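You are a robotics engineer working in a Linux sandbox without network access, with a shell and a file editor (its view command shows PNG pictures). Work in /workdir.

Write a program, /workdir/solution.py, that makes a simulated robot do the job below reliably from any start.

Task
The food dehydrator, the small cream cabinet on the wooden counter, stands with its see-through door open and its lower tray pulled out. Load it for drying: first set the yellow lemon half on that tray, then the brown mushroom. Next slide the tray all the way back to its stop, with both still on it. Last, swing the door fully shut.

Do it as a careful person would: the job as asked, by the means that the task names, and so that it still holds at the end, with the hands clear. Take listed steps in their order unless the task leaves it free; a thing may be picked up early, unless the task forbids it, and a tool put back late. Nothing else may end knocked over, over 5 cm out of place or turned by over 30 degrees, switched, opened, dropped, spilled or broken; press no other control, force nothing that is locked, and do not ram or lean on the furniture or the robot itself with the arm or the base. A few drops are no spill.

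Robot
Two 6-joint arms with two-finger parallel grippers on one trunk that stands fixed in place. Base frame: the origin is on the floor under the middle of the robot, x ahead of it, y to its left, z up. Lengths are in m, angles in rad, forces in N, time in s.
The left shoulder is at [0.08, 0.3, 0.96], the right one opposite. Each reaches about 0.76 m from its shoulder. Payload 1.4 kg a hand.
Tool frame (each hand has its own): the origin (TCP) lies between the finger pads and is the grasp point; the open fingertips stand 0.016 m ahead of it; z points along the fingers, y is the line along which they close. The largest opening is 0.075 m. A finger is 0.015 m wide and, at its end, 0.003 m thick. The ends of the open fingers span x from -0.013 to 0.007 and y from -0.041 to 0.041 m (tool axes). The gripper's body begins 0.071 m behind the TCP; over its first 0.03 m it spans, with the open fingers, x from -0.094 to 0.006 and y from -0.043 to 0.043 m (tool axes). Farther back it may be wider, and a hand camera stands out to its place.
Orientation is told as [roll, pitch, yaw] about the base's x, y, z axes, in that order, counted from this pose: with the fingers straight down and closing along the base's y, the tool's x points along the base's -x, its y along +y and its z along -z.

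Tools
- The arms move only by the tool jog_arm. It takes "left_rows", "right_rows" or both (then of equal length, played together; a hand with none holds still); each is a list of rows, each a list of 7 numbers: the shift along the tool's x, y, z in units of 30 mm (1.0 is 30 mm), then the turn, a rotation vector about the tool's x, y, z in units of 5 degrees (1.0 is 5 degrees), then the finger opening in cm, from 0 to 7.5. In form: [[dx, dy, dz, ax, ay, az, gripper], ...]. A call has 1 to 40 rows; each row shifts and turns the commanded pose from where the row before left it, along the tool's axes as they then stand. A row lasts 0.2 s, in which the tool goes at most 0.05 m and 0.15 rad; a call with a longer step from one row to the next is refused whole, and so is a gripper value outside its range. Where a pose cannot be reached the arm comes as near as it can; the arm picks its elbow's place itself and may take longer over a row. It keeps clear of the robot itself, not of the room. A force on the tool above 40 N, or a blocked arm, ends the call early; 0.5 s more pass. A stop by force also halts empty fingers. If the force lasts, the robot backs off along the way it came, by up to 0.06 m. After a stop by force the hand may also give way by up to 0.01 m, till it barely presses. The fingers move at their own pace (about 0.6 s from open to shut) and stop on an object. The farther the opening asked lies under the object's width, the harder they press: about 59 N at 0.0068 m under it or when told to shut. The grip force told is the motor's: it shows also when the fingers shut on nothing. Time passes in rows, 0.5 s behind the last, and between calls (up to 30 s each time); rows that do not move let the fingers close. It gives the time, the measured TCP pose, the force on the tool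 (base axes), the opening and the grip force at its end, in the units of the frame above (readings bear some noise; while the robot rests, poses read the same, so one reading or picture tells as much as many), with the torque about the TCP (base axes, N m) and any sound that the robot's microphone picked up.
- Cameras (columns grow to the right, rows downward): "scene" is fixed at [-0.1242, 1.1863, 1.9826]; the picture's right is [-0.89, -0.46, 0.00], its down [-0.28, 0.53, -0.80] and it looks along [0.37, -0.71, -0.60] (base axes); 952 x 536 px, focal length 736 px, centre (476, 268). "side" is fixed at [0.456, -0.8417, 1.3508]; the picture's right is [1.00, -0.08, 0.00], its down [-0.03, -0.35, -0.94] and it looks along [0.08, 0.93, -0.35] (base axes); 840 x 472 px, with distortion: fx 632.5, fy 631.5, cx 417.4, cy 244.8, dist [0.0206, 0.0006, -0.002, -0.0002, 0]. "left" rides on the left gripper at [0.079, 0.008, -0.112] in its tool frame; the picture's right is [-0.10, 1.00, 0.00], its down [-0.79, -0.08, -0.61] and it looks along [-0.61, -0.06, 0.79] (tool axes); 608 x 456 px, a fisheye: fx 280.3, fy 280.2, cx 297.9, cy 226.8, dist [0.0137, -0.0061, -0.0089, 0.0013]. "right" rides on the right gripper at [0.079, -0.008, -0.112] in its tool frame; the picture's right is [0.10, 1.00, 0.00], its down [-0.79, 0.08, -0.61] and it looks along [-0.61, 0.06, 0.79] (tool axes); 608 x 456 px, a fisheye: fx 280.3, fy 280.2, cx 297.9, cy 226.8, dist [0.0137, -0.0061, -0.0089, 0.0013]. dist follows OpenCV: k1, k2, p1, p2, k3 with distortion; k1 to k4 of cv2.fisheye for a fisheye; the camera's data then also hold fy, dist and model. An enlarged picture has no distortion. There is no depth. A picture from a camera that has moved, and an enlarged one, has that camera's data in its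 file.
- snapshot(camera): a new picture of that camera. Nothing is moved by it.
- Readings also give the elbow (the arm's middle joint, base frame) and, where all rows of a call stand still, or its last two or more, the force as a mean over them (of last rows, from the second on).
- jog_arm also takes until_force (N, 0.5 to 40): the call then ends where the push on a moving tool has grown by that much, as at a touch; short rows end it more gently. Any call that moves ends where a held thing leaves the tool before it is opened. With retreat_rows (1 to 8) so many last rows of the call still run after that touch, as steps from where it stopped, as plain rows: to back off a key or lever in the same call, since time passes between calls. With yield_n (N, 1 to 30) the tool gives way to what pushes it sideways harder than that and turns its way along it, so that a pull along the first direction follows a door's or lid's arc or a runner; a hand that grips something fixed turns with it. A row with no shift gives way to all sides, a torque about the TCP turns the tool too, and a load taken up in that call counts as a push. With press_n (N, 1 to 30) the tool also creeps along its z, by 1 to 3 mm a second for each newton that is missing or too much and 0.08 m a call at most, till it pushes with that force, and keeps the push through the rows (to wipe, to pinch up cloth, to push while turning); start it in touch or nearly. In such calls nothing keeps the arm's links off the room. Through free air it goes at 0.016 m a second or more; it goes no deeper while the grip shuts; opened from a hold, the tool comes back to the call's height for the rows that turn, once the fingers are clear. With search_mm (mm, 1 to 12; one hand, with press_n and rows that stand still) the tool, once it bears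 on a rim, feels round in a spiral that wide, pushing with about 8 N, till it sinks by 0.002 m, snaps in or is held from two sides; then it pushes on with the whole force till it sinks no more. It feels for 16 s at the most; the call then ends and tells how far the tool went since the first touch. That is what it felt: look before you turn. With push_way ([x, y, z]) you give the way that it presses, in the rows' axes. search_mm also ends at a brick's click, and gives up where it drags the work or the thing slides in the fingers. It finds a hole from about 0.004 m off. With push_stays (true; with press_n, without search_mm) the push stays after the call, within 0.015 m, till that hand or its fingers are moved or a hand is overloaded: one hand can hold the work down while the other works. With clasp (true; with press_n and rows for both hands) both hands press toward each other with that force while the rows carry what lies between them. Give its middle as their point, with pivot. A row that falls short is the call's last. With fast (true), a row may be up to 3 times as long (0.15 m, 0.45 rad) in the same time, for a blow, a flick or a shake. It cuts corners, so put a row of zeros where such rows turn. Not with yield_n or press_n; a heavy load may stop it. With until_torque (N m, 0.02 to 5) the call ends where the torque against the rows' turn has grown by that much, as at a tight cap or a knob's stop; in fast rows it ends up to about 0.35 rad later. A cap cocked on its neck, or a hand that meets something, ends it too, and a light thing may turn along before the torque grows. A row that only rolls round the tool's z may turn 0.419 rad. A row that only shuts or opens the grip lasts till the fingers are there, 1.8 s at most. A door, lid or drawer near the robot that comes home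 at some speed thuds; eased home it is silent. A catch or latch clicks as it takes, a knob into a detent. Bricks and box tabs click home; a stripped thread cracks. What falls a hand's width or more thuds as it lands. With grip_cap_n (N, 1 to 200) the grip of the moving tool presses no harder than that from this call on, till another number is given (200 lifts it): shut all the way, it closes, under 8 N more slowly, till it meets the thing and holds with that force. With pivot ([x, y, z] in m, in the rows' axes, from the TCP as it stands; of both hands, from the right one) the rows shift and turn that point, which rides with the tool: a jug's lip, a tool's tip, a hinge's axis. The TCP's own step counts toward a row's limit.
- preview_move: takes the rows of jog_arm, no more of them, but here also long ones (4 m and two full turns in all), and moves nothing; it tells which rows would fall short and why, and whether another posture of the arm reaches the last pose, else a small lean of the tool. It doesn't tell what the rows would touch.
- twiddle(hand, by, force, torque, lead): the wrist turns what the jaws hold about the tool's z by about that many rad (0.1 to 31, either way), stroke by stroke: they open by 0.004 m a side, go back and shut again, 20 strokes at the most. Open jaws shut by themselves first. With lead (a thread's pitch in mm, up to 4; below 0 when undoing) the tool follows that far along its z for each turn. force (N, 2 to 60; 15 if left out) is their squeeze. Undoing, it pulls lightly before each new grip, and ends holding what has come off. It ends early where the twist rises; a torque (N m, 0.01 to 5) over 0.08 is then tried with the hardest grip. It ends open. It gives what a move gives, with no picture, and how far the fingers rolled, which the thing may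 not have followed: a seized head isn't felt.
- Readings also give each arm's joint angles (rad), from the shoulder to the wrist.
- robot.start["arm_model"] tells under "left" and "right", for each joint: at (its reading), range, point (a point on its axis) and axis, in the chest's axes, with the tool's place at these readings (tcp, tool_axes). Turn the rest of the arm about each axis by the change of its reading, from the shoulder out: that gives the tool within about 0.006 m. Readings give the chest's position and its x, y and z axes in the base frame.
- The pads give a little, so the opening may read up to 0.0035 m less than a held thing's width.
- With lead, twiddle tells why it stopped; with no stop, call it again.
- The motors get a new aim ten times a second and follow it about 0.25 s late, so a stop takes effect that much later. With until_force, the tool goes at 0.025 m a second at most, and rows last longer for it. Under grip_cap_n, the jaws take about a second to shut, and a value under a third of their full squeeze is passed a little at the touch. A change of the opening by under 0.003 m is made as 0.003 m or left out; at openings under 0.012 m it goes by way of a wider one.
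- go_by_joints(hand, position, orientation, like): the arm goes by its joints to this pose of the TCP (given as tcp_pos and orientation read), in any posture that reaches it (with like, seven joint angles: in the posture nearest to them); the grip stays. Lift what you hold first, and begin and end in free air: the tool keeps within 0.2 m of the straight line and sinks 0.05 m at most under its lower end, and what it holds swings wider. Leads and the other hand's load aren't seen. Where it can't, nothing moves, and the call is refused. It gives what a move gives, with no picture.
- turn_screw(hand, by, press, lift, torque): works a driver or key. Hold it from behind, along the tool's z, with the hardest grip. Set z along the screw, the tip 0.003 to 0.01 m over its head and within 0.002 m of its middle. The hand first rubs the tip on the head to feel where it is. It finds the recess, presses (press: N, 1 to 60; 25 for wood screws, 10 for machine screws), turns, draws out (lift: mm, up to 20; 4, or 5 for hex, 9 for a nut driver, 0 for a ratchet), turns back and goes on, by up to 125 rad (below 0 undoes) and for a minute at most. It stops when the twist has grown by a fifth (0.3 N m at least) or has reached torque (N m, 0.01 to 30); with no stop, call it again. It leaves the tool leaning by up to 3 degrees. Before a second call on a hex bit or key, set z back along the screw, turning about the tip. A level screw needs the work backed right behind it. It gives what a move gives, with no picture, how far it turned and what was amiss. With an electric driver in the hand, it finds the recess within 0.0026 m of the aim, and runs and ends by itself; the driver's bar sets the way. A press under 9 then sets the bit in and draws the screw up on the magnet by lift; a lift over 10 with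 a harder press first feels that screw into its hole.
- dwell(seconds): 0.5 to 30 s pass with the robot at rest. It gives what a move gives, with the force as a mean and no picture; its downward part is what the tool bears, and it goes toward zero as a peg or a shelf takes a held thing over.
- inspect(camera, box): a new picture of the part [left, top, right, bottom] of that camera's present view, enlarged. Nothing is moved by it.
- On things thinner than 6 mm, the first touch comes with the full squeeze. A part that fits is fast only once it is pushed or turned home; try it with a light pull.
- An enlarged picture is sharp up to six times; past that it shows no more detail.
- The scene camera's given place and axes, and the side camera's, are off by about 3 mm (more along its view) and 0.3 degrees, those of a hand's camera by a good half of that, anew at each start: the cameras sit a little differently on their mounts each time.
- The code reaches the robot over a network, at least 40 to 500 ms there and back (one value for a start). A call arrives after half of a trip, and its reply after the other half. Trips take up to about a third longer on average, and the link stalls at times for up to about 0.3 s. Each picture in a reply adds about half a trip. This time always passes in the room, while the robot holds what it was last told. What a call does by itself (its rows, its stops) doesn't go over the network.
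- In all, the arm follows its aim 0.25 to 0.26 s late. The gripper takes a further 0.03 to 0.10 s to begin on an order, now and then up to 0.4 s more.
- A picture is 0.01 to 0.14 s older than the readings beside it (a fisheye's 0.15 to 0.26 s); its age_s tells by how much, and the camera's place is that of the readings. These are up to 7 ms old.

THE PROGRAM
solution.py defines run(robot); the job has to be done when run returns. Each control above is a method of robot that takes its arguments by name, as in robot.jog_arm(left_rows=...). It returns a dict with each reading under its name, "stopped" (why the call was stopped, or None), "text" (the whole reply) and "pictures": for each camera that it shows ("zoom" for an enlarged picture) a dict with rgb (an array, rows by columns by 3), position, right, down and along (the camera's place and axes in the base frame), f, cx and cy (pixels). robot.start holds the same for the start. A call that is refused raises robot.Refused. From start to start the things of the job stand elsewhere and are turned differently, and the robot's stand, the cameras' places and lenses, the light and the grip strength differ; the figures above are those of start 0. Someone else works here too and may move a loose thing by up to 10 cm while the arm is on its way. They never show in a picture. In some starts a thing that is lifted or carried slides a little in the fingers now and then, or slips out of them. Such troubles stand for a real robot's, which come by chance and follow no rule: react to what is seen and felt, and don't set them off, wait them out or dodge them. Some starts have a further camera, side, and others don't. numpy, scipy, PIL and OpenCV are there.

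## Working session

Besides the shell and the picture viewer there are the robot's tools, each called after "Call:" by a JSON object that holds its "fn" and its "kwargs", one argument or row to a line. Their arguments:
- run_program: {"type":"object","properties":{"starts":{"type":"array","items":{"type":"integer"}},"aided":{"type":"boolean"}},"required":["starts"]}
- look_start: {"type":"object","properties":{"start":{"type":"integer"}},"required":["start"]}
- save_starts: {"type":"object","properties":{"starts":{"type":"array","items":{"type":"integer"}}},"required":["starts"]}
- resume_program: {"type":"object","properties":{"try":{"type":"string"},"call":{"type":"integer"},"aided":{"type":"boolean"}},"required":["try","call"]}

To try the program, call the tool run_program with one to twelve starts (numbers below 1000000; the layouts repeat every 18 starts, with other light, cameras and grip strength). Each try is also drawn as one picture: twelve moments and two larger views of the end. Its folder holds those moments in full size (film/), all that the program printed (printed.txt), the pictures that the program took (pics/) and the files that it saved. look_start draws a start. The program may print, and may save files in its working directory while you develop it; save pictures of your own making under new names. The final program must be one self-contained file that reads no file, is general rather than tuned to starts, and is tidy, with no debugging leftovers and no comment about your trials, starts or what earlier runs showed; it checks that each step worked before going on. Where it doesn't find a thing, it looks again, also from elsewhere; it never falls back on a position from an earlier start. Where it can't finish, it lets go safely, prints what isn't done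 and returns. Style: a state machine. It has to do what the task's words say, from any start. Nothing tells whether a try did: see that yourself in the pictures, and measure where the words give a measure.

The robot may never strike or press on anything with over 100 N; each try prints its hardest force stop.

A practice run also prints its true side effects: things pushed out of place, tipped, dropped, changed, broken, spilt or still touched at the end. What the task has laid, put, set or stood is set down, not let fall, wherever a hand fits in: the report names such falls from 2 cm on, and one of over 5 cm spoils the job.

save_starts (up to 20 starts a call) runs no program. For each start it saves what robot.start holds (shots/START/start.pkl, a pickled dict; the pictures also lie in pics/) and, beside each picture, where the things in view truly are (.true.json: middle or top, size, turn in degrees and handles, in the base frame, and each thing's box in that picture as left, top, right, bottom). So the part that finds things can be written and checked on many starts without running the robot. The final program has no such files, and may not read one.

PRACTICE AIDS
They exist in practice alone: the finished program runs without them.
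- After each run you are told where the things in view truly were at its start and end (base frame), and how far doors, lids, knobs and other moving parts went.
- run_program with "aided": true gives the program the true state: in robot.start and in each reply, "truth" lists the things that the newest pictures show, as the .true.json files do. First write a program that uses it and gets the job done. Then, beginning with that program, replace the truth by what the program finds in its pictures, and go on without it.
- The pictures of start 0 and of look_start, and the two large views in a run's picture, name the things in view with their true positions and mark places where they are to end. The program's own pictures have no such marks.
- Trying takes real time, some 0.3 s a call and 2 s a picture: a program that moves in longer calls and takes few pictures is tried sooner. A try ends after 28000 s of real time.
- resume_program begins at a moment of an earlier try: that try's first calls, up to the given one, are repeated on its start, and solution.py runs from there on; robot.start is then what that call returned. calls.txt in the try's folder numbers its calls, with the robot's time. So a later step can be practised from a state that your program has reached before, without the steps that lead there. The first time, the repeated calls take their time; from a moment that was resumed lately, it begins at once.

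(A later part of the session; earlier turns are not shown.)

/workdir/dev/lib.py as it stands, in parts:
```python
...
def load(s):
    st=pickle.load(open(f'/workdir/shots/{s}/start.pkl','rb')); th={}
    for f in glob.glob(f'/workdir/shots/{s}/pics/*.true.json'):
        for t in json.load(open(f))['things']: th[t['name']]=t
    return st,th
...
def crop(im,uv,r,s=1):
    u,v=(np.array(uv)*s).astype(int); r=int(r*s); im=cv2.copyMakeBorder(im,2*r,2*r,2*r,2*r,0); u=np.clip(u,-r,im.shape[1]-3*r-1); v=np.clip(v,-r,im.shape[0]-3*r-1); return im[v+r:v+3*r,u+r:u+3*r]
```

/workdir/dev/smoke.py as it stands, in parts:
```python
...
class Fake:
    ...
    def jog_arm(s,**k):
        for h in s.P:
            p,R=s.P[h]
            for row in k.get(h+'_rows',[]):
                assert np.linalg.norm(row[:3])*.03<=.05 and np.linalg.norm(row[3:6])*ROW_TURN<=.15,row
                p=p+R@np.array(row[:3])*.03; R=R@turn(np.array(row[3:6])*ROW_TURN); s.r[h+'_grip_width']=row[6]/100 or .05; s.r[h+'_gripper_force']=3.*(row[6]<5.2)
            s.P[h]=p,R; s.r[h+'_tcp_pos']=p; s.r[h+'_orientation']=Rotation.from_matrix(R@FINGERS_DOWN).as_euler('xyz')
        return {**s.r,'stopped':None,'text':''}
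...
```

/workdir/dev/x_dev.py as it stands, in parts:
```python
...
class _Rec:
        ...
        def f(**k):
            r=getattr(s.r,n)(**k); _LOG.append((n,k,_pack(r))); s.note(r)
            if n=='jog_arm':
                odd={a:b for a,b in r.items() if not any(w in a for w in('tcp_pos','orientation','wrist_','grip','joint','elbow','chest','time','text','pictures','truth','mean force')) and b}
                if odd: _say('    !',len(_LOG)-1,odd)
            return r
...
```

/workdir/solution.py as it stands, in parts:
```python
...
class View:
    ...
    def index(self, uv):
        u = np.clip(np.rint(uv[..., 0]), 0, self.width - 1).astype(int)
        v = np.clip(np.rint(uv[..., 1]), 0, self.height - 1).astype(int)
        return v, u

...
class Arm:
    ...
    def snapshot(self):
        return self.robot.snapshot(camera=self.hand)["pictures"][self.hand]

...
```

```bash
cd /workdir/runs; cat 045_start178/dev.txt | cut -c1-220 | head -90
```

```text
locate t=0.0 mt None
    find_door #4 108.0 true None
survey t=0.0 mt None
    follow #5 r at [-300.3 -260.5  171.4] [10.3 42.1] miss [-0.3 -0.5  1.4] F [-0.7  0.  -2. ] w 75.0 f 0.0
    sight_cabinet #6 share 0.87 shift [-4.1 -1.8  6.2] turn [-0.1 -1.7  3.6]
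    find_tray #8 160 true None
    find_cans #8 [[-123.0, -498.0], [-117.0, -576.0], [-111.0, -654.0], [-69.0, -696.0]]
    find_food #8 lemon half [-175.1 -217.5   15.6] tilt 0 score 0.97 
    find_food #8 mushroom [-145.9 -373.    23.5] tilt 0 score 0.76 
approach t=8.3 mt None
    open_to #9 75.0 w 75.0 f 0.1
    follow #10 r at [-222.3 -221.8   49.1] [ 6.3 46.8] miss [-1.9  0.7 -4.4] F [-0.7 -0.3  0.6] w 75.0 f 0.0
close_in t=22.3 mt None grasp [ 6.5 47.5] app [-38.6  -4.4  38.9] merit 24
    sight_cabinet #11 share 0.83 shift [ 0.7 -3.  -2.7] turn [-0.1  0.1 -0. ]
    spot_food #11 lemon half [-174.3 -218.4   15.8] tilt 0 [ 0.8 -0.9  0.2] 
    follow #12 r at [-220.4 -223.6   50.4] [ 6.6 47.1] miss [-0.9 -0.3 -3.2] F [-0.3 -0.4 -2.6] w 75.0 f 0.0
    follow #13 r at [-196.3 -221.1   36.4] [ 6.4 48. ] miss [ 2.  -0.1  4.1] F [-3.8 -0.2 -0.5] w 75.0 f 0.1
    follow #14 r at [-189.8 -220.1   24.7] [ 6.5 48. ] miss [-1.2 -0.1  2.2] F [-4.3 -0.8  0.2] w 75.0 f 0.1
    follow #15 r at [-182.3 -219.3   16.9] [ 6.4 48.1] miss [-1.4 -0.2  2.1] F [-4.3 -0.7  0.5] w 75.0 f 0.1
    spot_food #16 lemon half [-172.3 -218.    15.5] tilt 0 [ 2.   0.4 -0.4] 
take t=30.1 mt None
    open_to #18 58.8 w 60.0 f 0.1
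    open_to #19 50.2 w 54.3 f 6.1
    ! 20 {'stopped': 'stopped in row 10 (right hand): the held thing left the tool; the commanded pose is now the measured one', 'stopped in row 10 (right hand)': 'the held thing left the tool; the commanded pose is now 
   BLOCKED the right arm: stopped in row 10 (right hand): the held thing left the tool; the commanded pose is now the measured one
recover t=37.9 mt None
    follow #21 r at [-207.8 -222.5   57.2] [ 5.9 48.2] miss [-0.3 -0.5 -2.4] F [-0.1  0.2 -2.5] w 48.6 f 0.2
    open_to #22 70.8 w 70.5 f 0.2
survey t=41.0 mt None
    follow #23 r at [-300.7 -259.8  169.1] [10.2 41.9] miss [-0.7  0.2 -0.9] F [-0.2  1.  -3.2] w 70.5 f 0.0
    sight_cabinet #24 share 0.89 shift [-0.   1.9  1.4] turn [ 0.1 -0.1  0.3]
    find_tray #26 160 true None
    find_cans #26 [[-123.0, -498.0], [-117.0, -576.0], [-117.0, -642.0]]
    find_food #26 lemon half [-195.6 -220.7   15.7] tilt 0 score 0.99 
    find_food #26 mushroom [-145.8 -373.3   23.5] tilt 0 score 0.76 
approach t=45.1 mt None
    open_to #27 75.0 w 75.0 f 0.0
    follow #28 r at [-242.2 -214.3   52.1] [-8.2 47. ] miss [-1.6 -0.6 -1.4] F [-1.2  0.4  1.7] w 75.0 f 0.0
close_in t=58.7 mt None grasp [-8.6 47.5] app [-38.4   5.8  38.9] merit 24
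    sight_cabinet #29 share 0.74 shift [-0.8 -0.7 -2.2] turn [ 0.1 -0.  -0.2]
    spot_food #29 lemon half [-195.2 -218.9   14.4] tilt 0 [ 0.4  1.9 -1.3] 
    follow #30 r at [-238.3 -212.    52.7] [-9.4 47.7] miss [ 1.9 -0.2  0.5] F [3.5 1.1 2. ] w 75.0 f 0.0
    follow #31 r at [-218.3 -214.4   32. ] [-8.1 47.8] miss [0.8 0.8 1.2] F [2.  2.2 1.6] w 75.0 f 0.0
    follow #32 r at [-211.5 -216.2   20.1] [-8.1 47.5] miss [-2.   0.4 -0.9] F [-4.5 -1.3  0.1] w 75.0 f 0.1
    follow #33 r at [-202.  -217.7   15.5] [-8.1 47.9] miss [-0.2  0.1  2.2] F [-5.7 -0.4  0.2] w 75.0 f 0.0
    spot_food #34 lemon half [-194.5 -220.7   14.6] tilt 0 [ 0.8 -1.9  0.2] 
take t=66.5 mt None
    open_to #36 58.8 w 60.0 f 0.0
    open_to #37 50.2 w 53.7 f 8.1
    ! 38 {'stopped': 'stopped in row 10 (right hand): the held thing left the tool; the commanded pose is now the measured one', 'heard': 'thud', 'stopped in row 10 (right hand)': 'the held thing left the tool; the comma
   BLOCKED the right arm: stopped in row 10 (right hand): the held thing left the tool; the commanded pose is now the measured one
recover t=74.9 mt None
    follow #39 r at [-225.5 -215.5   58.4] [-7.7 48.2] miss [-0.2 -0.3 -1. ] F [ 0.5 -0.8 -2.8] w 51.0 f 0.0
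    open_to #40 70.8 w 71.1 f 0.0
survey t=77.9 mt None
    follow #41 r at [-300.  -259.6  170.2] [10.1 42. ] miss [-0.   0.4  0.2] F [-0.2  1.  -2.3] w 71.1 f 0.2
    sight_cabinet #42 share 0.89 shift [0.  1.2 1.5] turn [-0.  -0.2  0.2]
    find_tray #44 160 true None
    find_cans #44 [[-123.0, -498.0], [-117.0, -576.0], [-117.0, -642.0], [-81.0, -684.0]]
    find_food #44 lemon half [  58.7 -616.4   15.1] tilt 0 score 0.20 
    find_food #44 mushroom [-145.9 -372.7   23.5] tilt 0 score 0.76 
look_again t=82.0 mt None
    follow #45 r at [-281.5 -119.9  136.9] [ 5.6 43.9] miss [-1.5  0.1 -3.1] F [-4.3 -2.9 -1.6] w 71.1 f 0.1
locate t=92.4 mt None
    find_door #49 108.0 true None
survey t=92.4 mt None
    sight_cabinet #50 share 0.78 shift [-1.8 -1.5 -1.2] turn [-0.3  0.2  0. ]
    find_tray #52 160 true None
    find_cans #52 [[-123.0, -498.0], [-117.0, -576.0]]
    find_food #52 lemon half [  62.2 -734.3   15. ] tilt 155 score 0.25 
    find_food #52 mushroom [-146.1 -371.8   23. ] tilt 0 score 0.78 
look_again t=92.4 mt None
    follow #53 r at [-301.3 -400.5  170.3] [14.9 39.9] miss [-1.3 -0.5  0.3] F [-3.5  2.4 -3.4] w 71.1 f 0.1
locate t=105.5 mt None
    find_door #57 108.0 true None
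survey t=105.5 mt None
    sight_cabinet #58 share 0.83 shift [0.4 0.6 3. ] turn [ 0.3 -0.4 -0.3]
    find_tray #60 160 true None
    find_cans #60 [[-123.0, -498.0], [-117.0, -582.0], [-183.0, -672.0]]
    find_food #60 lemon half [ -15.4 -516.3   14.8] tilt 155 score 0.24 
    find_food #60 mushroom [-146.  -372.8   22.3] tilt 0 score 0.77 
look_again t=105.5 mt None
    follow #61 r at [-301.2 -259.8  172.4] [10.3 42.2] miss [-1.2  0.2  2.4] F [4.8 0.1 2.9] w 71.1 f 0.1
locate t=117.8 mt None
    find_door #65 108.0 true None
survey t=117.8 mt None
    sight_cabinet #66 share 0.88 shift [ 0.5 -1.2 -0.8] turn [-0.3  0.1 -0. ]
    find_tray #68 160 true None
    find_cans #68 [[-123.0, -498.0], [-117.0, -576.0], [-117.0, -648.0], [-75.0, -690.0]]
    find_food #68 lemon half [  62.5 -615.7   14.9] tilt 0 score 0.20 
```

```bash
cd /workdir/runs; ls 045_start171 045_start171/film; cat > /workdir/dev/t_press.py <<'E'
import sys,re,glob,numpy as np
for pat in sys.argv[1:]:
  for d in sorted(glob.glob(f'/workdir/runs/{pat}_start*')):
    try: L=open(d+'/dev.txt').read().split('\n')
    except: continue
    for i,l in enumerate(L):
        if l.startswith('push_tray'):
            seq=[]
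            j=i+1
            while j<len(L) and L[j].startswith(' ') and '  press' not in L[j]:
                m=re.search(r'at \[ *(\S+) .*miss \[ *(\S+) .* F \[ *(\S+) +(\S+)',L[j])
                if m: seq.append((float(m[1]),float(m[2]),float(m[3])))
                j+=1
            k=[n for n,s in enumerate(seq) if s[0]>-100]
            after=[re.search(r'mushroom (\[.*\]) tilt (\d+) score (\S+)',x) for x in L[j:]]
            after=[(a[2],a[3]) for a in after if a][:2]
            before=[re.search(r'mushroom (\[.*\]) tilt (\d+) score (\S+)',x) for x in L[:i]]
            before=[(a[2],a[3]) for a in before if a][-1:]
            print(d[-12:],' '.join(f'{x:.1f}/{-m:.1f}/{-f:.0f}' for x,m,f in seq[k[0]:]) if k else '',before,after)
E
python3 /workdir/dev/t_press.py 042 043 044 045
```

```text
045_start171:
calls.txt
cases.pkl
dev.txt
film
film.png
log.pkl
pics
printed.txt
solution.py

045_start171/film:
00_0s.png
01_17s.png
02_34s.png
03_63s.png
04_84s.png
05_109s.png
06_142s.png
07_173s.png
08_186s.png
09_210s.png
10_241s.png
11_275s.png
044_start161 -81.5/0.6/7 -3.1/1.2/9 -0.8/0.9/8 0.9/0.5/9 1.6/1.0/14 2.2/1.5/12 2.4/2.5/16 [('0', '0.83')] [('0', '0.65')]
044_start162 -83.7/2.8/8 -5.3/3.4/9 -2.9/3.0/8 -1.7/3.0/10 -0.3/2.9/2 0.9/2.9/10 2.3/2.6/6 3.3/2.8/10 4.2/3.1/21 4.3/4.2/12 4.7/5.1/16 [('0', '0.88')] [('45', '0.57')]
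044_start163 -82.5/3.6/10 -3.9/2.1/18 -2.1/2.3/19 -0.3/1.6/9 0.2/2.3/13 1.6/2.1/12 1.7/3.2/11 3.1/3.0/12 4.4/2.9/12 6.2/2.4/13 7.0/2.8/12 7.2/3.8/20 [('0', '0.77')] [('0', '0.72')]
044_start164 -83.9/5.1/8 -5.3/3.4/9 -3.2/3.4/9 -2.2/3.6/10 -0.2/2.7/9 0.1/3.6/9 1.6/3.3/10 2.9/3.2/11 3.2/4.1/16 4.3/4.3/14 4.5/5.2/16 [('0', '0.82')] [('81', '0.86')]
044_start165 -82.0/1.2/7 -2.8/0.9/9 -1.5/1.6/8 -0.2/1.6/14 0.3/2.3/14 0.4/3.3/17 0.4/4.5/18 [('0', '0.75')] [('0', '0.67')]
044_start166 -83.1/2.3/9 -3.3/1.4/9 -1.5/1.6/10 0.9/0.4/12 0.9/1.6/11 2.4/1.4/12 2.9/2.1/11 5.2/1.0/15 5.3/2.1/10 6.2/2.3/15 6.4/3.3/17 [('0', '0.85')] [('45', '0.70')]
044_start167 -84.8/6.0/9 -6.6/4.7/11 -4.6/4.8/11 -3.2/4.5/11 -2.3/4.8/12 -0.1/3.9/11 0.2/4.8/10 2.2/3.9/10 2.3/5.0/11 4.2/4.4/11 4.9/4.9/11 7.2/3.7/12 7.7/4.4/11 8.0/5.4/15 8.2/6.3/16 [('0', '0.81')] [('0', '0.77')]
044_start168 -82.4/3.5/6 -6.4/4.5/6 -4.6/4.7/6 -3.4/4.7/8 -2.5/5.0/7 -0.6/4.3/7 0.4/4.5/9 0.6/5.5/11 0.7/6.6/12 [('0', '0.77')] [('81', '0.39'), ('170', '0.20')]
044_start168 -43.5/-0.4/4 -24.9/-0.9/4 -13.6/-1.3/5 -0.8/-1.1/6 1.3/-1.1/7 1.4/0.6/9 1.6/2.1/13 [('81', '0.48')] [('45', '0.42')]
044_start169 -84.5/5.7/9 -6.4/4.5/11 -4.2/4.3/10 -4.2/5.5/10 -2.0/4.5/11 -0.6/4.3/10 -0.2/5.1/8 0.1/6.0/16 0.3/7.0/18 [('0', '0.69')] [('170', '0.15'), ('0', '0.69')]
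045_start170 -67.9/1.1/9 -2.9/1.0/15 -1.0/1.1/11 1.3/0.0/10 2.1/0.4/10 3.2/0.5/12 3.4/1.5/16 3.5/2.6/19 [('0', '0.88')] [('0', '0.82')]
045_start171 -82.6/3.7/9 -6.2/4.4/8 -3.3/3.5/9 -2.4/3.8/9 -1.4/4.0/9 -0.5/4.3/8 0.8/4.2/8 1.7/4.5/9 1.8/5.6/8 [('0', '0.78')] [('0', '0.23'), ('0', '0.17')]
045_start172 -82.9/2.0/9 -5.6/3.8/9 -4.2/4.3/10 -1.3/2.6/11 -1.1/3.6/10 0.5/3.2/9 2.5/2.4/9 2.8/3.3/11 4.1/3.2/12 4.3/4.3/16 4.4/5.3/17 [('0', '0.78')] [('0', '0.70')]
045_start173 -83.6/2.7/6 -3.0/1.2/7 -1.0/1.2/7 0.0/1.3/6 1.3/1.3/7 1.5/2.3/6 2.0/3.0/13 2.0/4.2/13 [('0', '0.84')] [('0', '0.73')]
045_start174 -83.0/4.1/9 -5.2/3.3/10 -2.0/2.1/10 -1.2/2.6/11 -0.7/3.3/11 0.8/3.0/11 2.1/2.9/12 2.8/3.3/11 4.1/3.2/12 4.2/4.3/11 [('0', '0.78')] [('0', '0.69'), ('81', '0.14')]
045_start174 -41.5/1.7/5 -20.8/-1.1/4 -9.6/-1.2/6 -1.1/-0.7/6 0.9/-0.7/7 1.7/0.2/11 2.8/0.9/11 3.8/1.7/11 5.6/1.7/6 5.7/3.4/13 [('0', '0.69')] [('81', '0.14'), ('0', '0.19')]
045_start175 -87.3/6.4/8 -5.3/3.4/8 -2.8/2.9/9 -2.6/3.9/8 -0.8/3.4/8 -0.0/3.7/8 0.4/4.6/9 1.4/4.7/8 2.3/5.1/9 [('0', '0.77')] [('170', '0.79')]
045_start176 -83.0/4.1/8 -5.3/3.4/10 -3.2/3.3/10 -2.2/3.6/9 -0.4/3.0/12 -0.2/3.9/12 -0.1/5.0/14 [('0', '0.78')] [('0', '0.84')]
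045_start177 -79.6/0.7/5 -2.4/0.5/8 -0.6/0.8/8 1.0/0.4/8 1.4/1.2/12 1.5/2.3/16 1.8/3.2/19 [('0', '0.73')] [('0', '0.18'), ('0', '0.10')]
```

```bash
cd /workdir/runs; ls 045_start171/pics | tr '\n' ' '; echo; ls 045_start175/pics | tr '\n' ' '; python3 - <<'E'
from PIL import Image
import glob
def pick(d,n):
    fs=sorted(glob.glob(f'/workdir/runs/{d}/pics/*right*.png'))
    print(d,[f.split('/')[-1] for f in fs])
for d in ['045_start171','045_start174','045_start175','045_start177']: pick(d,0)
E
for s in 171 174 175 177; do grep -n -E 'sight_cab|^push_tray|^locate' 045_start$s/dev.txt | sed -n '/push_tray/,$p' | head -5 | cut -c1-50; done
```

```text
000_left.json 000_left.png 000_right.json 000_right.png 000_scene.json 000_scene.png 000_side.json 000_side.png 001_scene.json 001_scene.png 002_side.json 002_side.png 003_zoom.json 003_zoom.png 004_zoom.json 004_zoom.png 007_right.json 007_right.png 008_zoom.json 008_zoom.png 009_zoom.json 009_zoom.png 013_right.json 013_right.png 020_right.json 020_right.png 026_right.json 026_right.png 030_right.json 030_right.png 039_right.json 039_right.png 040_zoom.json 040_zoom.png 041_zoom.json 041_zoom.png 045_right.json 045_right.png 052_right.json 052_right.png 058_right.json 058_right.png 061_right.json 061_right.png 070_right.json 070_right.png 071_zoom.json 071_zoom.png 072_zoom.json 072_zoom.png 076_right.json 076_right.png 097_scene.json 097_scene.png 098_side.json 098_side.png 099_zoom.json 099_zoom.png 100_zoom.json 100_zoom.png 101_right.json 101_right.png 102_zoom.json 102_zoom.png 103_zoom.json 103_zoom.png 106_scene.json 106_scene.png 107_side.json 107_side.png 108_zoom.json 108_zoom.png 109_zoom.json 109_zoom.png 110_right.json 110_right.png 111_zoom.json 111_zoom.png 112_zoom.json 112_zoom.png 115_scene.json 115_scene.png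 116_side.json 116_side.png 117_zoom.json 117_zoom.png 118_zoom.json 118_zoom.png 119_right.json 119_right.png 120_zoom.json 120_zoom.png 121_zoom.json 121_zoom.png 124_scene.json 124_scene.png 125_side.json 125_side.png 126_zoom.json 126_zoom.png 127_zoom.json 127_zoom.png 128_right.json 128_right.png 129_zoom.json 129_zoom.png 130_zoom.json 130_zoom.png 134_left.json 134_left.png 153_left.json 153_left.png 154_right.json 154_right.png 155_zoom.json 155_zoom.png 156_zoom.json 156_zoom.png 
000_left.json 000_left.png 000_right.json 000_right.png 000_scene.json 000_scene.png 000_side.json 000_side.png 001_scene.json 001_scene.png 002_side.json 002_side.png 003_zoom.json 003_zoom.png 004_zoom.json 004_zoom.png 007_right.json 007_right.png 008_zoom.json 008_zoom.png 009_zoom.json 009_zoom.png 015_right.json 015_right.png 018_right.json 018_right.png 019_zoom.json 019_zoom.png 020_zoom.json 020_zoom.png 024_right.json 024_right.png 030_right.json 030_right.png 036_right.json 036_right.png 043_right.json 043_right.png 044_zoom.json 044_zoom.png 045_zoom.json 045_zoom.png 051_right.json 051_right.png 057_right.json 057_right.png 063_right.json 063_right.png 070_right.json 070_right.png 071_zoom.json 071_zoom.png 072_zoom.json 072_zoom.png 076_right.json 076_right.png 082_right.json 082_right.png 088_right.json 088_right.png 094_right.json 094_right.png 097_right.json 097_right.png 105_right.json 105_right.png 106_zoom.json 106_zoom.png 107_zoom.json 107_zoom.png 111_right.json 111_right.png 117_right.json 117_right.png 122_right.json 122_right.png 125_right.json 125_right.png 133_right.json 133_right.png 134_zoom.json 134_zoom.png 135_zoom.json 135_zoom.png 139_right.json 139_right.png 157_scene.json 157_scene.png 158_side.json 158_side.png 159_zoom.json 159_zoom.png 160_zoom.json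 160_zoom.png 161_right.json 161_right.png 162_zoom.json 162_zoom.png 163_zoom.json 163_zoom.png 167_left.json 167_left.png 185_left.json 185_left.png 186_right.json 186_right.png 187_zoom.json 187_zoom.png 188_zoom.json 188_zoom.png 045_start171 ['000_right.png', '007_right.png', '013_right.png', '020_right.png', '026_right.png', '030_right.png', '039_right.png', '045_right.png', '052_right.png', '058_right.png', '061_right.png', '070_right.png', '076_right.png', '101_right.png', '110_right.png', '119_right.png', '128_right.png', '154_right.png']
045_start174 ['000_right.png', '007_right.png', '013_right.png', '020_right.png', '026_right.png', '030_right.png', '039_right.png', '045_right.png', '052_right.png', '058_right.png', '064_right.png', '067_right.png', '076_right.png', '084_right.png', '109_right.png', '115_right.png', '134_right.png', '143_right.png', '151_right.png', '159_right.png', '186_right.png']
045_start175 ['000_right.png', '007_right.png', '015_right.png', '018_right.png', '024_right.png', '030_right.png', '036_right.png', '043_right.png', '051_right.png', '057_right.png', '063_right.png', '070_right.png', '076_right.png', '082_right.png', '088_right.png', '094_right.png', '097_right.png', '105_right.png', '111_right.png', '117_right.png', '122_right.png', '125_right.png', '133_right.png', '139_right.png', '161_right.png', '186_right.png']
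045_start177 ['000_right.png', '007_right.png', '013_right.png', '017_right.png', '023_right.png', '030_right.png', '036_right.png', '042_right.png', '048_right.png', '052_right.png', '061_right.png', '069_right.png', '075_right.png', '080_right.png', '086_right.png', '092_right.png', '096_right.png', '106_right.png', '112_right.png', '133_right.png', '142_right.png', '150_right.png', '158_right.png', '188_right.png']
78:push_tray t=117.0 mt None
81:    sight_cabinet #60 share 0.71 shift [-5.9  2
98:locate t=173.3 mt None
101:    sight_cabinet #80 share 0.82 shift [-0.8 -
108:locate t=185.7 mt None
84:push_tray t=120.7 mt None
88:    sight_cabinet #66 share 0.68 shift [ 6. -1.
106:locate t=179.5 mt None
109:    sight_cabinet #87 share 0.89 shift [-3.  -
114:push_tray t=179.5 mt None
159:push_tray t=211.3 mt None
162:    sight_cabinet #113 share 0.67 shift [-5.  
179:locate t=265.1 mt None
182:    sight_cabinet #133 share 0.84 shift [-2.6 
190:    sight_cabinet #138 share 0.88 shift [-12.1
115:push_tray t=161.4 mt None
118:    sight_cabinet #90 share 0.64 shift [-3.3 -
134:locate t=213.2 mt None
137:    sight_cabinet #108 share 0.82 shift [-0.6 
144:locate t=226.0 mt None
```

```bash
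cd /workdir/runs; python3 - <<'E'
from PIL import Image
rows=[('045_start171',['076','101']),('045_start174',['084','109','134']),('045_start175',['139','161']),('045_start177',['112','133'])]
W=Image.new('RGB',(3*500,4*340))
for r,(d,ns) in enumerate(rows):
    for c,n in enumerate(ns):
        im=Image.open(f'{d}/pics/{n}_right.png').convert('RGB').crop((130,40,480,278)).resize((500,340),Image.LANCZOS)
        W.paste(im,(c*500,r*340))
W.save('/tmp/m.png')
E
```

```text
(no output)
```

View /tmp/m.png

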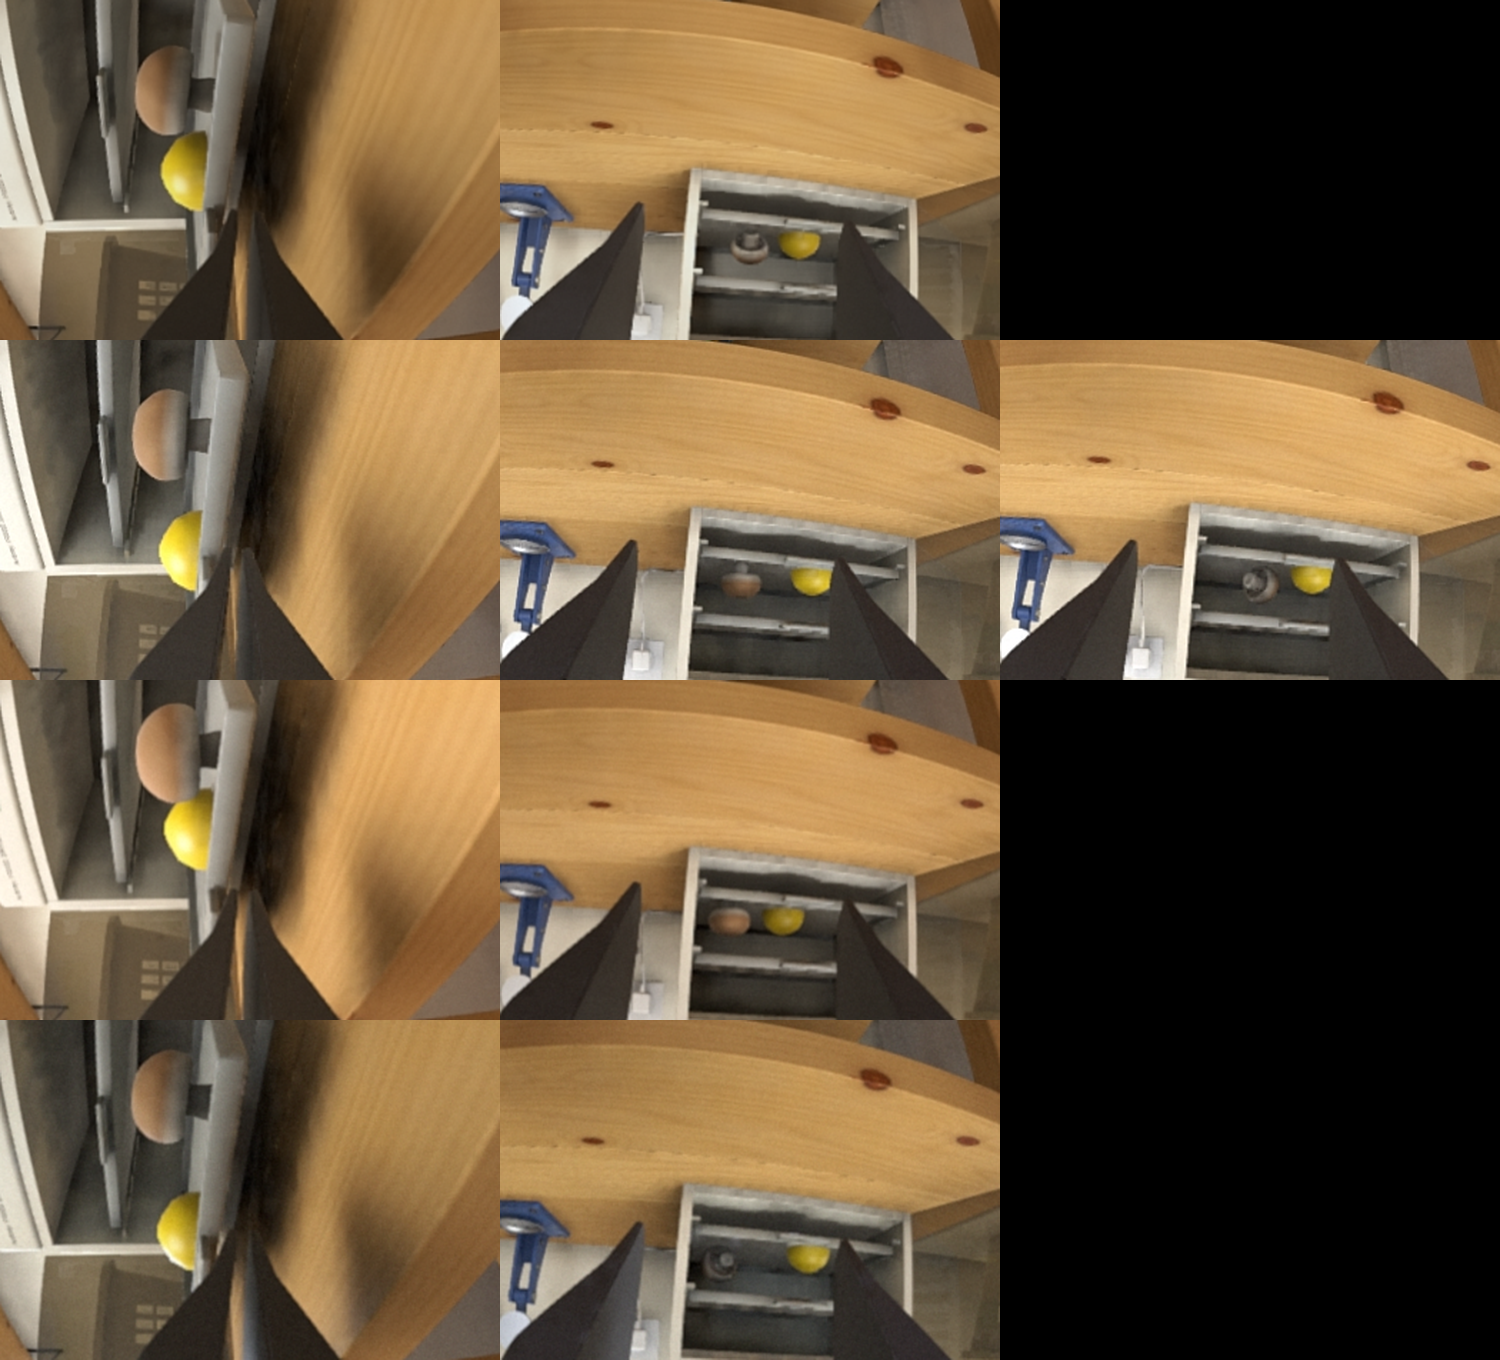

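```bash
cd /workdir/runs; sed -n 55,82p 045_start171/calls.txt | cut -c1-120; echo; sed -n 125,142p 045_start175/calls.txt | cut -c1-120; ls /workdir/dev
```

```text
55 117.2 s snapshot
56 118.0 s inspect
57 118.3 s inspect
58 123.7 s jog_arm
59 130.1 s jog_arm
60 130.2 s snapshot
61 132.8 s jog_arm
62 134.2 s jog_arm
63 136.9 s jog_arm
64 141.8 s jog_arm
65 147.9 s jog_arm
66 150.2 s jog_arm
67 152.1 s jog_arm
68 154.0 s jog_arm
69 155.9 s jog_arm
70 157.8 s jog_arm
71 159.6 s jog_arm
72 161.5 s jog_arm
73 163.6 s jog_arm
74 165.7 s jog_arm
75 173.3 s jog_arm
76 173.5 s snapshot
77 173.8 s snapshot
78 174.1 s inspect
79 174.3 s inspect
80 175.0 s snapshot
81 175.6 s inspect
82 175.9 s inspect

125 254.5 s jog_arm
126 256.5 s jog_arm
127 258.3 s jog_arm
128 265.1 s jog_arm
129 265.1 s snapshot
130 265.3 s snapshot
131 265.4 s inspect
132 265.5 s inspect
133 265.9 s snapshot
134 266.4 s inspect
135 266.5 s inspect
136 276.5 s jog_arm
137 283.9 s jog_arm
138 284.0 s snapshot
139 293.0 s jog_arm
140 294.8 s jog_arm
141 296.9 s jog_arm
142 298.9 s jog_arm
_sol.py
a.png
base.py
cam.py
ed.py
ed1.py
fin.py
fitdims.py
lib.py
m_scene0.png
m_scene1.png
m_scene2.png
m_side0.png
m_side1.png
m_side2.png
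mk.sh
mont.py
rep.sh
replay.py
smoke.py
src
src_v1
src_v2
src_v3
summ.py
t1.py
t_119.py
t_cab.py
t_col.py
t_col2.py
t_grasp.py
t_grip.py
t_grip2.py
t_hand.py
t_hyst.py
t_lag.py
t_lag2.py
t_lay.py
t_map.py
t_noside.py
t_plan.py
t_plan2.py
t_press.py
t_prof.py
t_push.py
t_room.py
t_sag.py
t_short.py
t_shut.py
t_spot.py
t_spot2.py
t_spot3.py
t_spot4.py
t_swing.py
t_swing2.py
t_take.py
t_things.py
t_tray.py
t_tray2.py
t_tray3.py
x_dev.py
x_grip.py
x_hyst.py
x_jaw.py
x_noside.py
x_touch.py
```

```bash
cd /workdir/dev; cat > mk_replay.py <<'E'
import pickle,sys,json
run,a,b=sys.argv[1],int(sys.argv[2]),int(sys.argv[3])
L=pickle.load(open(f'/workdir/runs/{run}/log.pkl','rb'))
calls=[(i,L[i][1]) for i in range(a+1,b+1) if L[i][0]=='jog_arm']
open('/workdir/solution.py','w').write(f'''CALLS={calls!r}
def show(robot,tag):
    r=robot.snapshot(camera="right")
    T={{t["name"]:t for t in r["truth"]}}
    m=T.get("mushroom",{{}}); l=T.get("lemon half",{{}})
    print(tag,m.get("centre"),m.get("tilt"),m.get("turn"),l.get("centre"),T.get("lower dehydrator tray",{{}}).get("now"))
def run(robot):
    show(robot,"start")
    for i,k in CALLS:
        r=robot.jog_arm(**k); show(robot,f"{{i}} {{len(k['right_rows'])}}")
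''')
E
python3 mk_replay.py 045_start171 60 73; head -c 300 ../solution.py; cat ../shots/0/pics/*scene*.true.json | python3 -c "
import json,sys
d=json.load(sys.stdin)
for t in (d if isinstance(d,list) else d.get('things',d)):
    if 'mush' in str(t) or 'tray' in str(t): print(t)"
```

```text
CALLS=[(61, {'right_rows': [[0.0537647787848895, -0.02915349647419551, 0.1191264402994874, 0.030356400555431862, -2.2139331682660042e-05, -0.000651199349219641, 0.5], [0.053762582861064834, -0.028822139237239676, 0.11919162148511103, 0.030347461359209453, -2.162160284429238e-05, -0.00065055896716790{'name': 'lower dehydrator tray mesh', 'top': [0.69, 0.03, 0.943], 'size': [0.22, 0.19], 'yaw': -90.0}
{'name': 'mushroom', 'centre': [0.684, -0.282, 0.922], 'size': [0.05, 0.05, 0.044], 'yaw': -33.0, 'tilt': 0, 'foot_top_z': [0.9, 0.944], 'box': [453, 198, 471, 216]}
{'name': 'lower dehydrator tray', 'centre': [0.687, 0.03, 0.943], 'handles': [[0.569, 0.03, 0.948]], 'moves': 'slides', 'axis': [-1.0, 0.0, 0.0], 'now': 0.16, 'shut_open': [0.0, 0.17], 'box': [363, 221, 462, 286]}
```

Call:
{"fn": "resume_program", "kwargs": {
  "try": "045_start171",
  "call": 60,
  "aided": true
}}

```text
start 171: the program ran to its end; ended at 167 s after 27 calls; force stops 0; side effects: none; picture: runs/046_start171/film.png
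truly, at the start (base frame, m): lemon half middle [0.624, -0.323, 0.915], turned 114.0 degrees; lower dehydrator tray mesh top [0.64, 0.08, 0.943], turned -90.0 degrees; mushroom middle [0.478, -0.344, 0.922], turned 34.0 degrees; lower dehydrator tray middle [0.637, 0.08, 0.943], slid to 0.16 (shut 0.0, open 0.17); dehydrator door middle [0.526, 0.261, 1.0], turned to 108.0 degrees (shut 0.0, open 110.0); empty ginger ale can middle [0.55, -0.428, 0.944], turned -90.0 degrees; tumble dryer start button middle [0.451, 0.465, 0.76], slid to -0.0 (shut 0.0, open 0.002); empty lemonade can middle [0.56, -0.513, 0.944], turned -90.0 degrees; tumble dryer power button middle [0.451, 0.57, 0.76], slid to -0.0 (shut 0.0, open 0.002)
truly, at the end (base frame, m): lemon half middle [0.768, 0.094, 0.959], turned 167.0 degrees; mushroom middle [0.78, 0.023, 0.967], turned 85.0 degrees; lower dehydrator tray middle [0.796, 0.08, 0.943], slid to 0.0011 (shut 0.0, open 0.17); dehydrator door middle [0.526, 0.261, 1.0], turned to 108.0 degrees (shut 0.0, open 110.0); dehydrator dial middle [0.659, -0.01, 1.13], turned to 0.0 degrees (shut 0.0, open 180.0); upper dehydrator tray middle [0.797, 0.08, 1.018], slid to 0.0 (shut 0.0, open 0.17); food dehydrator middle [0.8, 0.08, 1.03], turned -90.0 degrees; tumble dryer start button middle [0.451, 0.465, 0.76], slid to -0.0 (shut 0.0, open 0.002); tumble dryer power button middle [0.451, 0.57, 0.76], slid to -0.0 (shut 0.0, open 0.002); food dehydrator cord middle [0.999, -0.062, 0.933]; empty ginger ale can middle [0.55, -0.428, 0.944], turned -90.0 degrees
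truly, parts that move: lower dehydrator tray slides from 0 (shut) to 170 (open) mm: 160 at the start, 1.1 to 160 on the way, 1.1 at the end; dehydrator door turns from 0 (shut) to 110 (open) degrees: 108 at the start, 108 to 108 on the way, 108 at the end; tumble dryer start button slides from 0 (shut) to 2 (open) mm: -0 at the start, -0 to -0 on the way, -0 at the end; tumble dryer power button slides from 0 (shut) to 2 (open) mm: -0 at the start, -0 to -0 on the way, -0 at the end; dehydrator dial turns from 0 (shut) to 180 (open) degrees: 0 at the start, 0 to 0 on the way, 0 at the end; charger switch turns from -7 (shut) to 7 (open) degrees: -7 at the start, -7 to -7 on the way, -7 at the end; left charger contact slides from 0 (shut) to 7 (open) mm: -0 at the start, -0 to -0 on the way, -0 at the end; right charger contact slides from 0 (shut) to 7 (open) mm: -0 at the start, -0 to -0 on the way, -0 at the end
start [0.589, 0.019, 0.966] 0 None [0.61, 0.094, 0.959] 0.1599
61 6 [0.589, 0.019, 0.966] 0 None [0.61, 0.094, 0.959] 0.1599
62 4 [0.589, 0.019, 0.966] 0 None [0.61, 0.094, 0.959] 0.1599
63 10 [0.634, 0.023, 0.967] 81 None [0.623, 0.094, 0.959] 0.1469
64 21 [0.694, 0.023, 0.967] 81 None [0.683, 0.094, 0.959] 0.0868
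65 27 [0.771, 0.023, 0.967] 81 None [0.76, 0.094, 0.959] 0.0093
66 8 [0.774, 0.023, 0.967] 81 None [0.762, 0.094, 0.959] 0.0072
67 6 [0.774, 0.023, 0.967] 81 None [0.763, 0.094, 0.959] 0.0063
68 6 [0.775, 0.023, 0.967] 81 None [0.764, 0.094, 0.959] 0.0055
69 6 [0.777, 0.023, 0.967] 81 None [0.766, 0.094, 0.959] 0.0038
70 6 [0.778, 0.023, 0.967] 81 None [0.766, 0.094, 0.959] 0.0031
71 6 [0.779, 0.023, 0.967] 81 None [0.767, 0.094, 0.959] 0.0021
72 6 [0.78, 0.023, 0.967] 81 None [0.768, 0.094, 0.959] 0.0012
73 7 [0.78, 0.023, 0.967] 81 None [0.768, 0.094, 0.959] 0.0011
```

```bash
cd /workdir/dev; python3 - <<'E'
import pickle,numpy as np
np.set_printoptions(precision=3,suppress=True,linewidth=200)
L=pickle.load(open('/workdir/runs/045_start171/log.pkl','rb'))
for i in (62,63,64): print(i); print(np.array(L[i][1]['right_rows'])[:12]*[30,30,30,5,5,5,10]); print(L[i][2]['text'][:300])
E
```

```text
62
[[ 1.906  0.827  3.413 -0.001 -0.001  0.003  5.   ]
 [ 1.906  0.827  3.412 -0.001 -0.001  0.003  5.   ]
 [ 1.906  0.827  3.412 -0.001 -0.001  0.003  5.   ]
 [ 0.     0.     0.     0.     0.     0.     5.   ]]
time: 134.2
left_tcp_pos: [0.2998, 0.2458, 0.8849]
left_orientation: [0.003, -0.005, 0.0]
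left_wrist_force: [0.8, 1.2, -0.3]
left_wrist_torque: [0.01, -0.04, -0.01]
left_grip_width: 0.0749
left_gripper_force: 0.1
left_joint angles: [0.192, 0.133, 0.0, 2.072, 0.934, 1.576, 0.192]
left_elbow: [0.114, 
63
[[ 0.875  2.184  2.744 -0.646  0.036 -0.398  5.   ]
 [ 0.713 -0.373  2.775 -0.003 -0.001  0.005  5.   ]
 [ 0.713 -0.373  2.775 -0.003 -0.001  0.005  5.   ]
 [ 0.713 -0.373  2.775 -0.002 -0.001  0.005  5.   ]
 [ 0.713 -0.374  2.774 -0.002 -0.001  0.005  5.   ]
 [ 0.713 -0.374  2.774 -0.002 -0.001  0.005  5.   ]
 [ 0.713 -0.374  2.774 -0.002 -0.001  0.005  5.   ]
 [ 0.713 -0.374  2.774 -0.002 -0.001  0.005  5.   ]
 [ 0.713 -0.374  2.774 -0.002 -0.001  0.005  5.   ]
 [ 0.     0.     0.     0.     0.     0.     5.   ]]
time: 136.9
left_tcp_pos: [0.2998, 0.2458, 0.8849]
left_orientation: [0.003, -0.005, 0.0]
left_wrist_force: [0.0, 0.3, 0.1]
left_wrist_torque: [-0.03, -0.01, -0.03]
left_grip_width: 0.0749
left_gripper_force: 0.2
left_joint angles: [0.192, 0.133, 0.0, 2.072, 0.934, 1.576, 0.192]
left_elbow: [0.114, 
64
[[ 0.836 -0.407  2.851 -0.002 -0.001  0.005  5.   ]
 [ 0.836 -0.407  2.851 -0.002 -0.001  0.005  5.   ]
 [ 0.836 -0.407  2.851 -0.002 -0.001  0.005  5.   ]
 [ 0.836 -0.407  2.851 -0.002 -0.001  0.005  5.   ]
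 [ 0.836 -0.407  2.85  -0.002 -0.001  0.005  5.   ]
 [ 0.836 -0.407  2.85  -0.002 -0.001  0.005  5.   ]
 [ 0.836 -0.407  2.85  -0.002 -0.001  0.005  5.   ]
 [ 0.836 -0.408  2.85  -0.002 -0.001  0.005  5.   ]
 [ 0.836 -0.408  2.849 -0.002 -0.001  0.005  5.   ]
 [ 0.836 -0.408  2.849 -0.002 -0.001  0.005  5.   ]
 [ 0.836 -0.408  2.849 -0.002 -0.001  0.005  5.   ]
 [ 0.836 -0.408  2.849 -0.002 -0.001  0.005  5.   ]]
time: 141.8
left_tcp_pos: [0.2998, 0.2458, 0.8849]
left_orientation: [0.003, -0.005, 0.0]
left_wrist_force: [-0.2, -0.6, 0.8]
left_wrist_torque: [-0.01, 0.0, -0.01]
left_grip_width: 0.0749
left_gripper_force: 0.1
left_joint angles: [0.192, 0.133, 0.0, 2.072, 0.934, 1.576, 0.192]
left_elbow: [0.114, 
```

```bash
cd /workdir/dev; cat > x_tip.py <<'E'
import numpy as np
D=np.array([0.836,-0.407,2.85]); D/=np.linalg.norm(D)
def show(robot,tag):
    r=robot.snapshot(camera="right")
    T={t["name"]:t for t in r["truth"]}
    m=T.get("mushroom",{}); l=T.get("lemon half",{}); now=T.get("lower dehydrator tray",{}).get("now")
    print(tag,round((m["centre"][0]+now-0.749)*1000,1),m["centre"][1],m.get("tilt"),m.get("yaw"),round(now*1000,1),end=' | ')
    return m.get("tilt"),now
def go(robot,mm,n):
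    return robot.jog_arm(right_rows=[[*map(float,D*mm/30),0,0,0,0.5]]*n)
def run(robot):
    show(robot,"start")
    for k in range(14):
        go(robot,1.0,1+(k==0)*6); t,now=show(robot,"")
        if t>20: return
    for k in range(20):
        go(robot,-4,2); go(robot,3,5); t,now=show(robot,"c")
        if t>20 or now<0.02: return
E
cp x_tip.py ../solution.py
```

```text
(no output)
```

Call:
{"fn": "resume_program", "kwargs": {
  "try": "045_start171",
  "call": 62,
  "aided": true
}}

```text
start 171: the program ran to its end; ended at 155 s after 32 calls; force stops 0; side effects: dehydrator tray1 is still touched; picture: runs/047_start171/film.png
truly, at the start (base frame, m): lemon half middle [0.624, -0.323, 0.915], turned 114.0 degrees; lower dehydrator tray mesh top [0.64, 0.08, 0.943], turned -90.0 degrees; mushroom middle [0.478, -0.344, 0.922], turned 34.0 degrees; lower dehydrator tray middle [0.637, 0.08, 0.943], slid to 0.16 (shut 0.0, open 0.17); dehydrator door middle [0.526, 0.261, 1.0], turned to 108.0 degrees (shut 0.0, open 110.0); empty ginger ale can middle [0.55, -0.428, 0.944], turned -90.0 degrees; tumble dryer start button middle [0.451, 0.465, 0.76], slid to -0.0 (shut 0.0, open 0.002); empty lemonade can middle [0.56, -0.513, 0.944], turned -90.0 degrees; tumble dryer power button middle [0.451, 0.57, 0.76], slid to -0.0 (shut 0.0, open 0.002)
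truly, at the end (base frame, m): lemon half middle [0.624, 0.094, 0.959], turned 167.0 degrees; lower dehydrator tray mesh top [0.655, 0.08, 0.943], turned -90.0 degrees; mushroom middle [0.636, 0.023, 0.967], turned 85.0 degrees; lower dehydrator tray middle [0.652, 0.08, 0.943], slid to 0.1452 (shut 0.0, open 0.17); dehydrator door middle [0.526, 0.261, 1.0], turned to 108.0 degrees (shut 0.0, open 110.0); dehydrator dial middle [0.659, -0.01, 1.13], turned to 0.0 degrees (shut 0.0, open 180.0); upper dehydrator tray middle [0.797, 0.08, 1.018], slid to 0.0 (shut 0.0, open 0.17); tumble dryer start button middle [0.451, 0.465, 0.76], slid to -0.0 (shut 0.0, open 0.002); food dehydrator middle [0.8, 0.08, 1.03], turned -90.0 degrees; tumble dryer power button middle [0.451, 0.57, 0.76], slid to -0.0 (shut 0.0, open 0.002); empty ginger ale can middle [0.55, -0.428, 0.944], turned -90.0 degrees
truly, parts that move: lower dehydrator tray slides from 0 (shut) to 170 (open) mm: 160 at the start, 145.2 to 160 on the way, 145.2 at the end; dehydrator door turns from 0 (shut) to 110 (open) degrees: 108 at the start, 108 to 108 on the way, 108 at the end; tumble dryer start button slides from 0 (shut) to 2 (open) mm: -0 at the start, -0 to -0 on the way, -0 at the end; tumble dryer power button slides from 0 (shut) to 2 (open) mm: -0 at the start, -0 to -0 on the way, -0 at the end; dehydrator dial turns from 0 (shut) to 180 (open) degrees: 0 at the start, 0 to 0 on the way, 0 at the end; upper dehydrator tray slides from 0 (shut) to 170 (open) mm: 0 at the start, 0 to 0 on the way, 0 at the end
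start -0.1 0.019 0 71.0 159.9 |  -0.1 0.019 0 71.0 159.9 |  -0.1 0.019 0 71.0 159.9 |  -0.1 0.019 0 71.0 159.9 |  -0.1 0.019 0 71.0 159.9 |  -0.2 0.019 0 71.0 159.8 |  -0.5 0.019 0 71.0 159.5 |  -0.4 0.019 0 71.0 158.6 |  -0.1 0.019 0 71.0 157.9 |  -0.2 0.019 0 71.0 157.8 |  -0.4 0.019 0 71.0 156.6 |  -0.4 0.019 0 71.0 155.6 |  0.3 0.019 0 71.0 154.3 |  -0.1 0.019 0 71.0 152.9 |  -0.4 0.019 0 71.0 152.6 | c 33.3 0.022 84 86.0 145.3 |
```

```bash
cd /workdir/dev; python3 - <<'E'
s=open('x_tip.py').read()
s=s[:s.index('def run')]+'''def rows(robot,L):
    return robot.jog_arm(right_rows=[[*map(float,D*mm/30),0,0,0,0.5] for mm in L])
def run(robot):
    rows(robot,[1]*7+[0.5]*16); t,now=show(robot,"touch")
    for k in range(2):
        rows(robot,[3]*7); t,now=show(robot,"glide")
        if t>20: return
    rows(robot,[6]*4); t,now=show(robot,"fast")
    if t>20: return
    for v in (0.5,0.5,1,1,1,1.5,1.5,1.5,2,2,2,2.5,2.5,3,3,3):
        go(robot,-3,4); go(robot,v,int(round(16/v))); t,now=show(robot,f"v{v}")
        if t>20 or now<0.02: return
'''
open('x_tip.py','w').write(s)
E
cp x_tip.py ../solution.py
```

```text
(no output)
```

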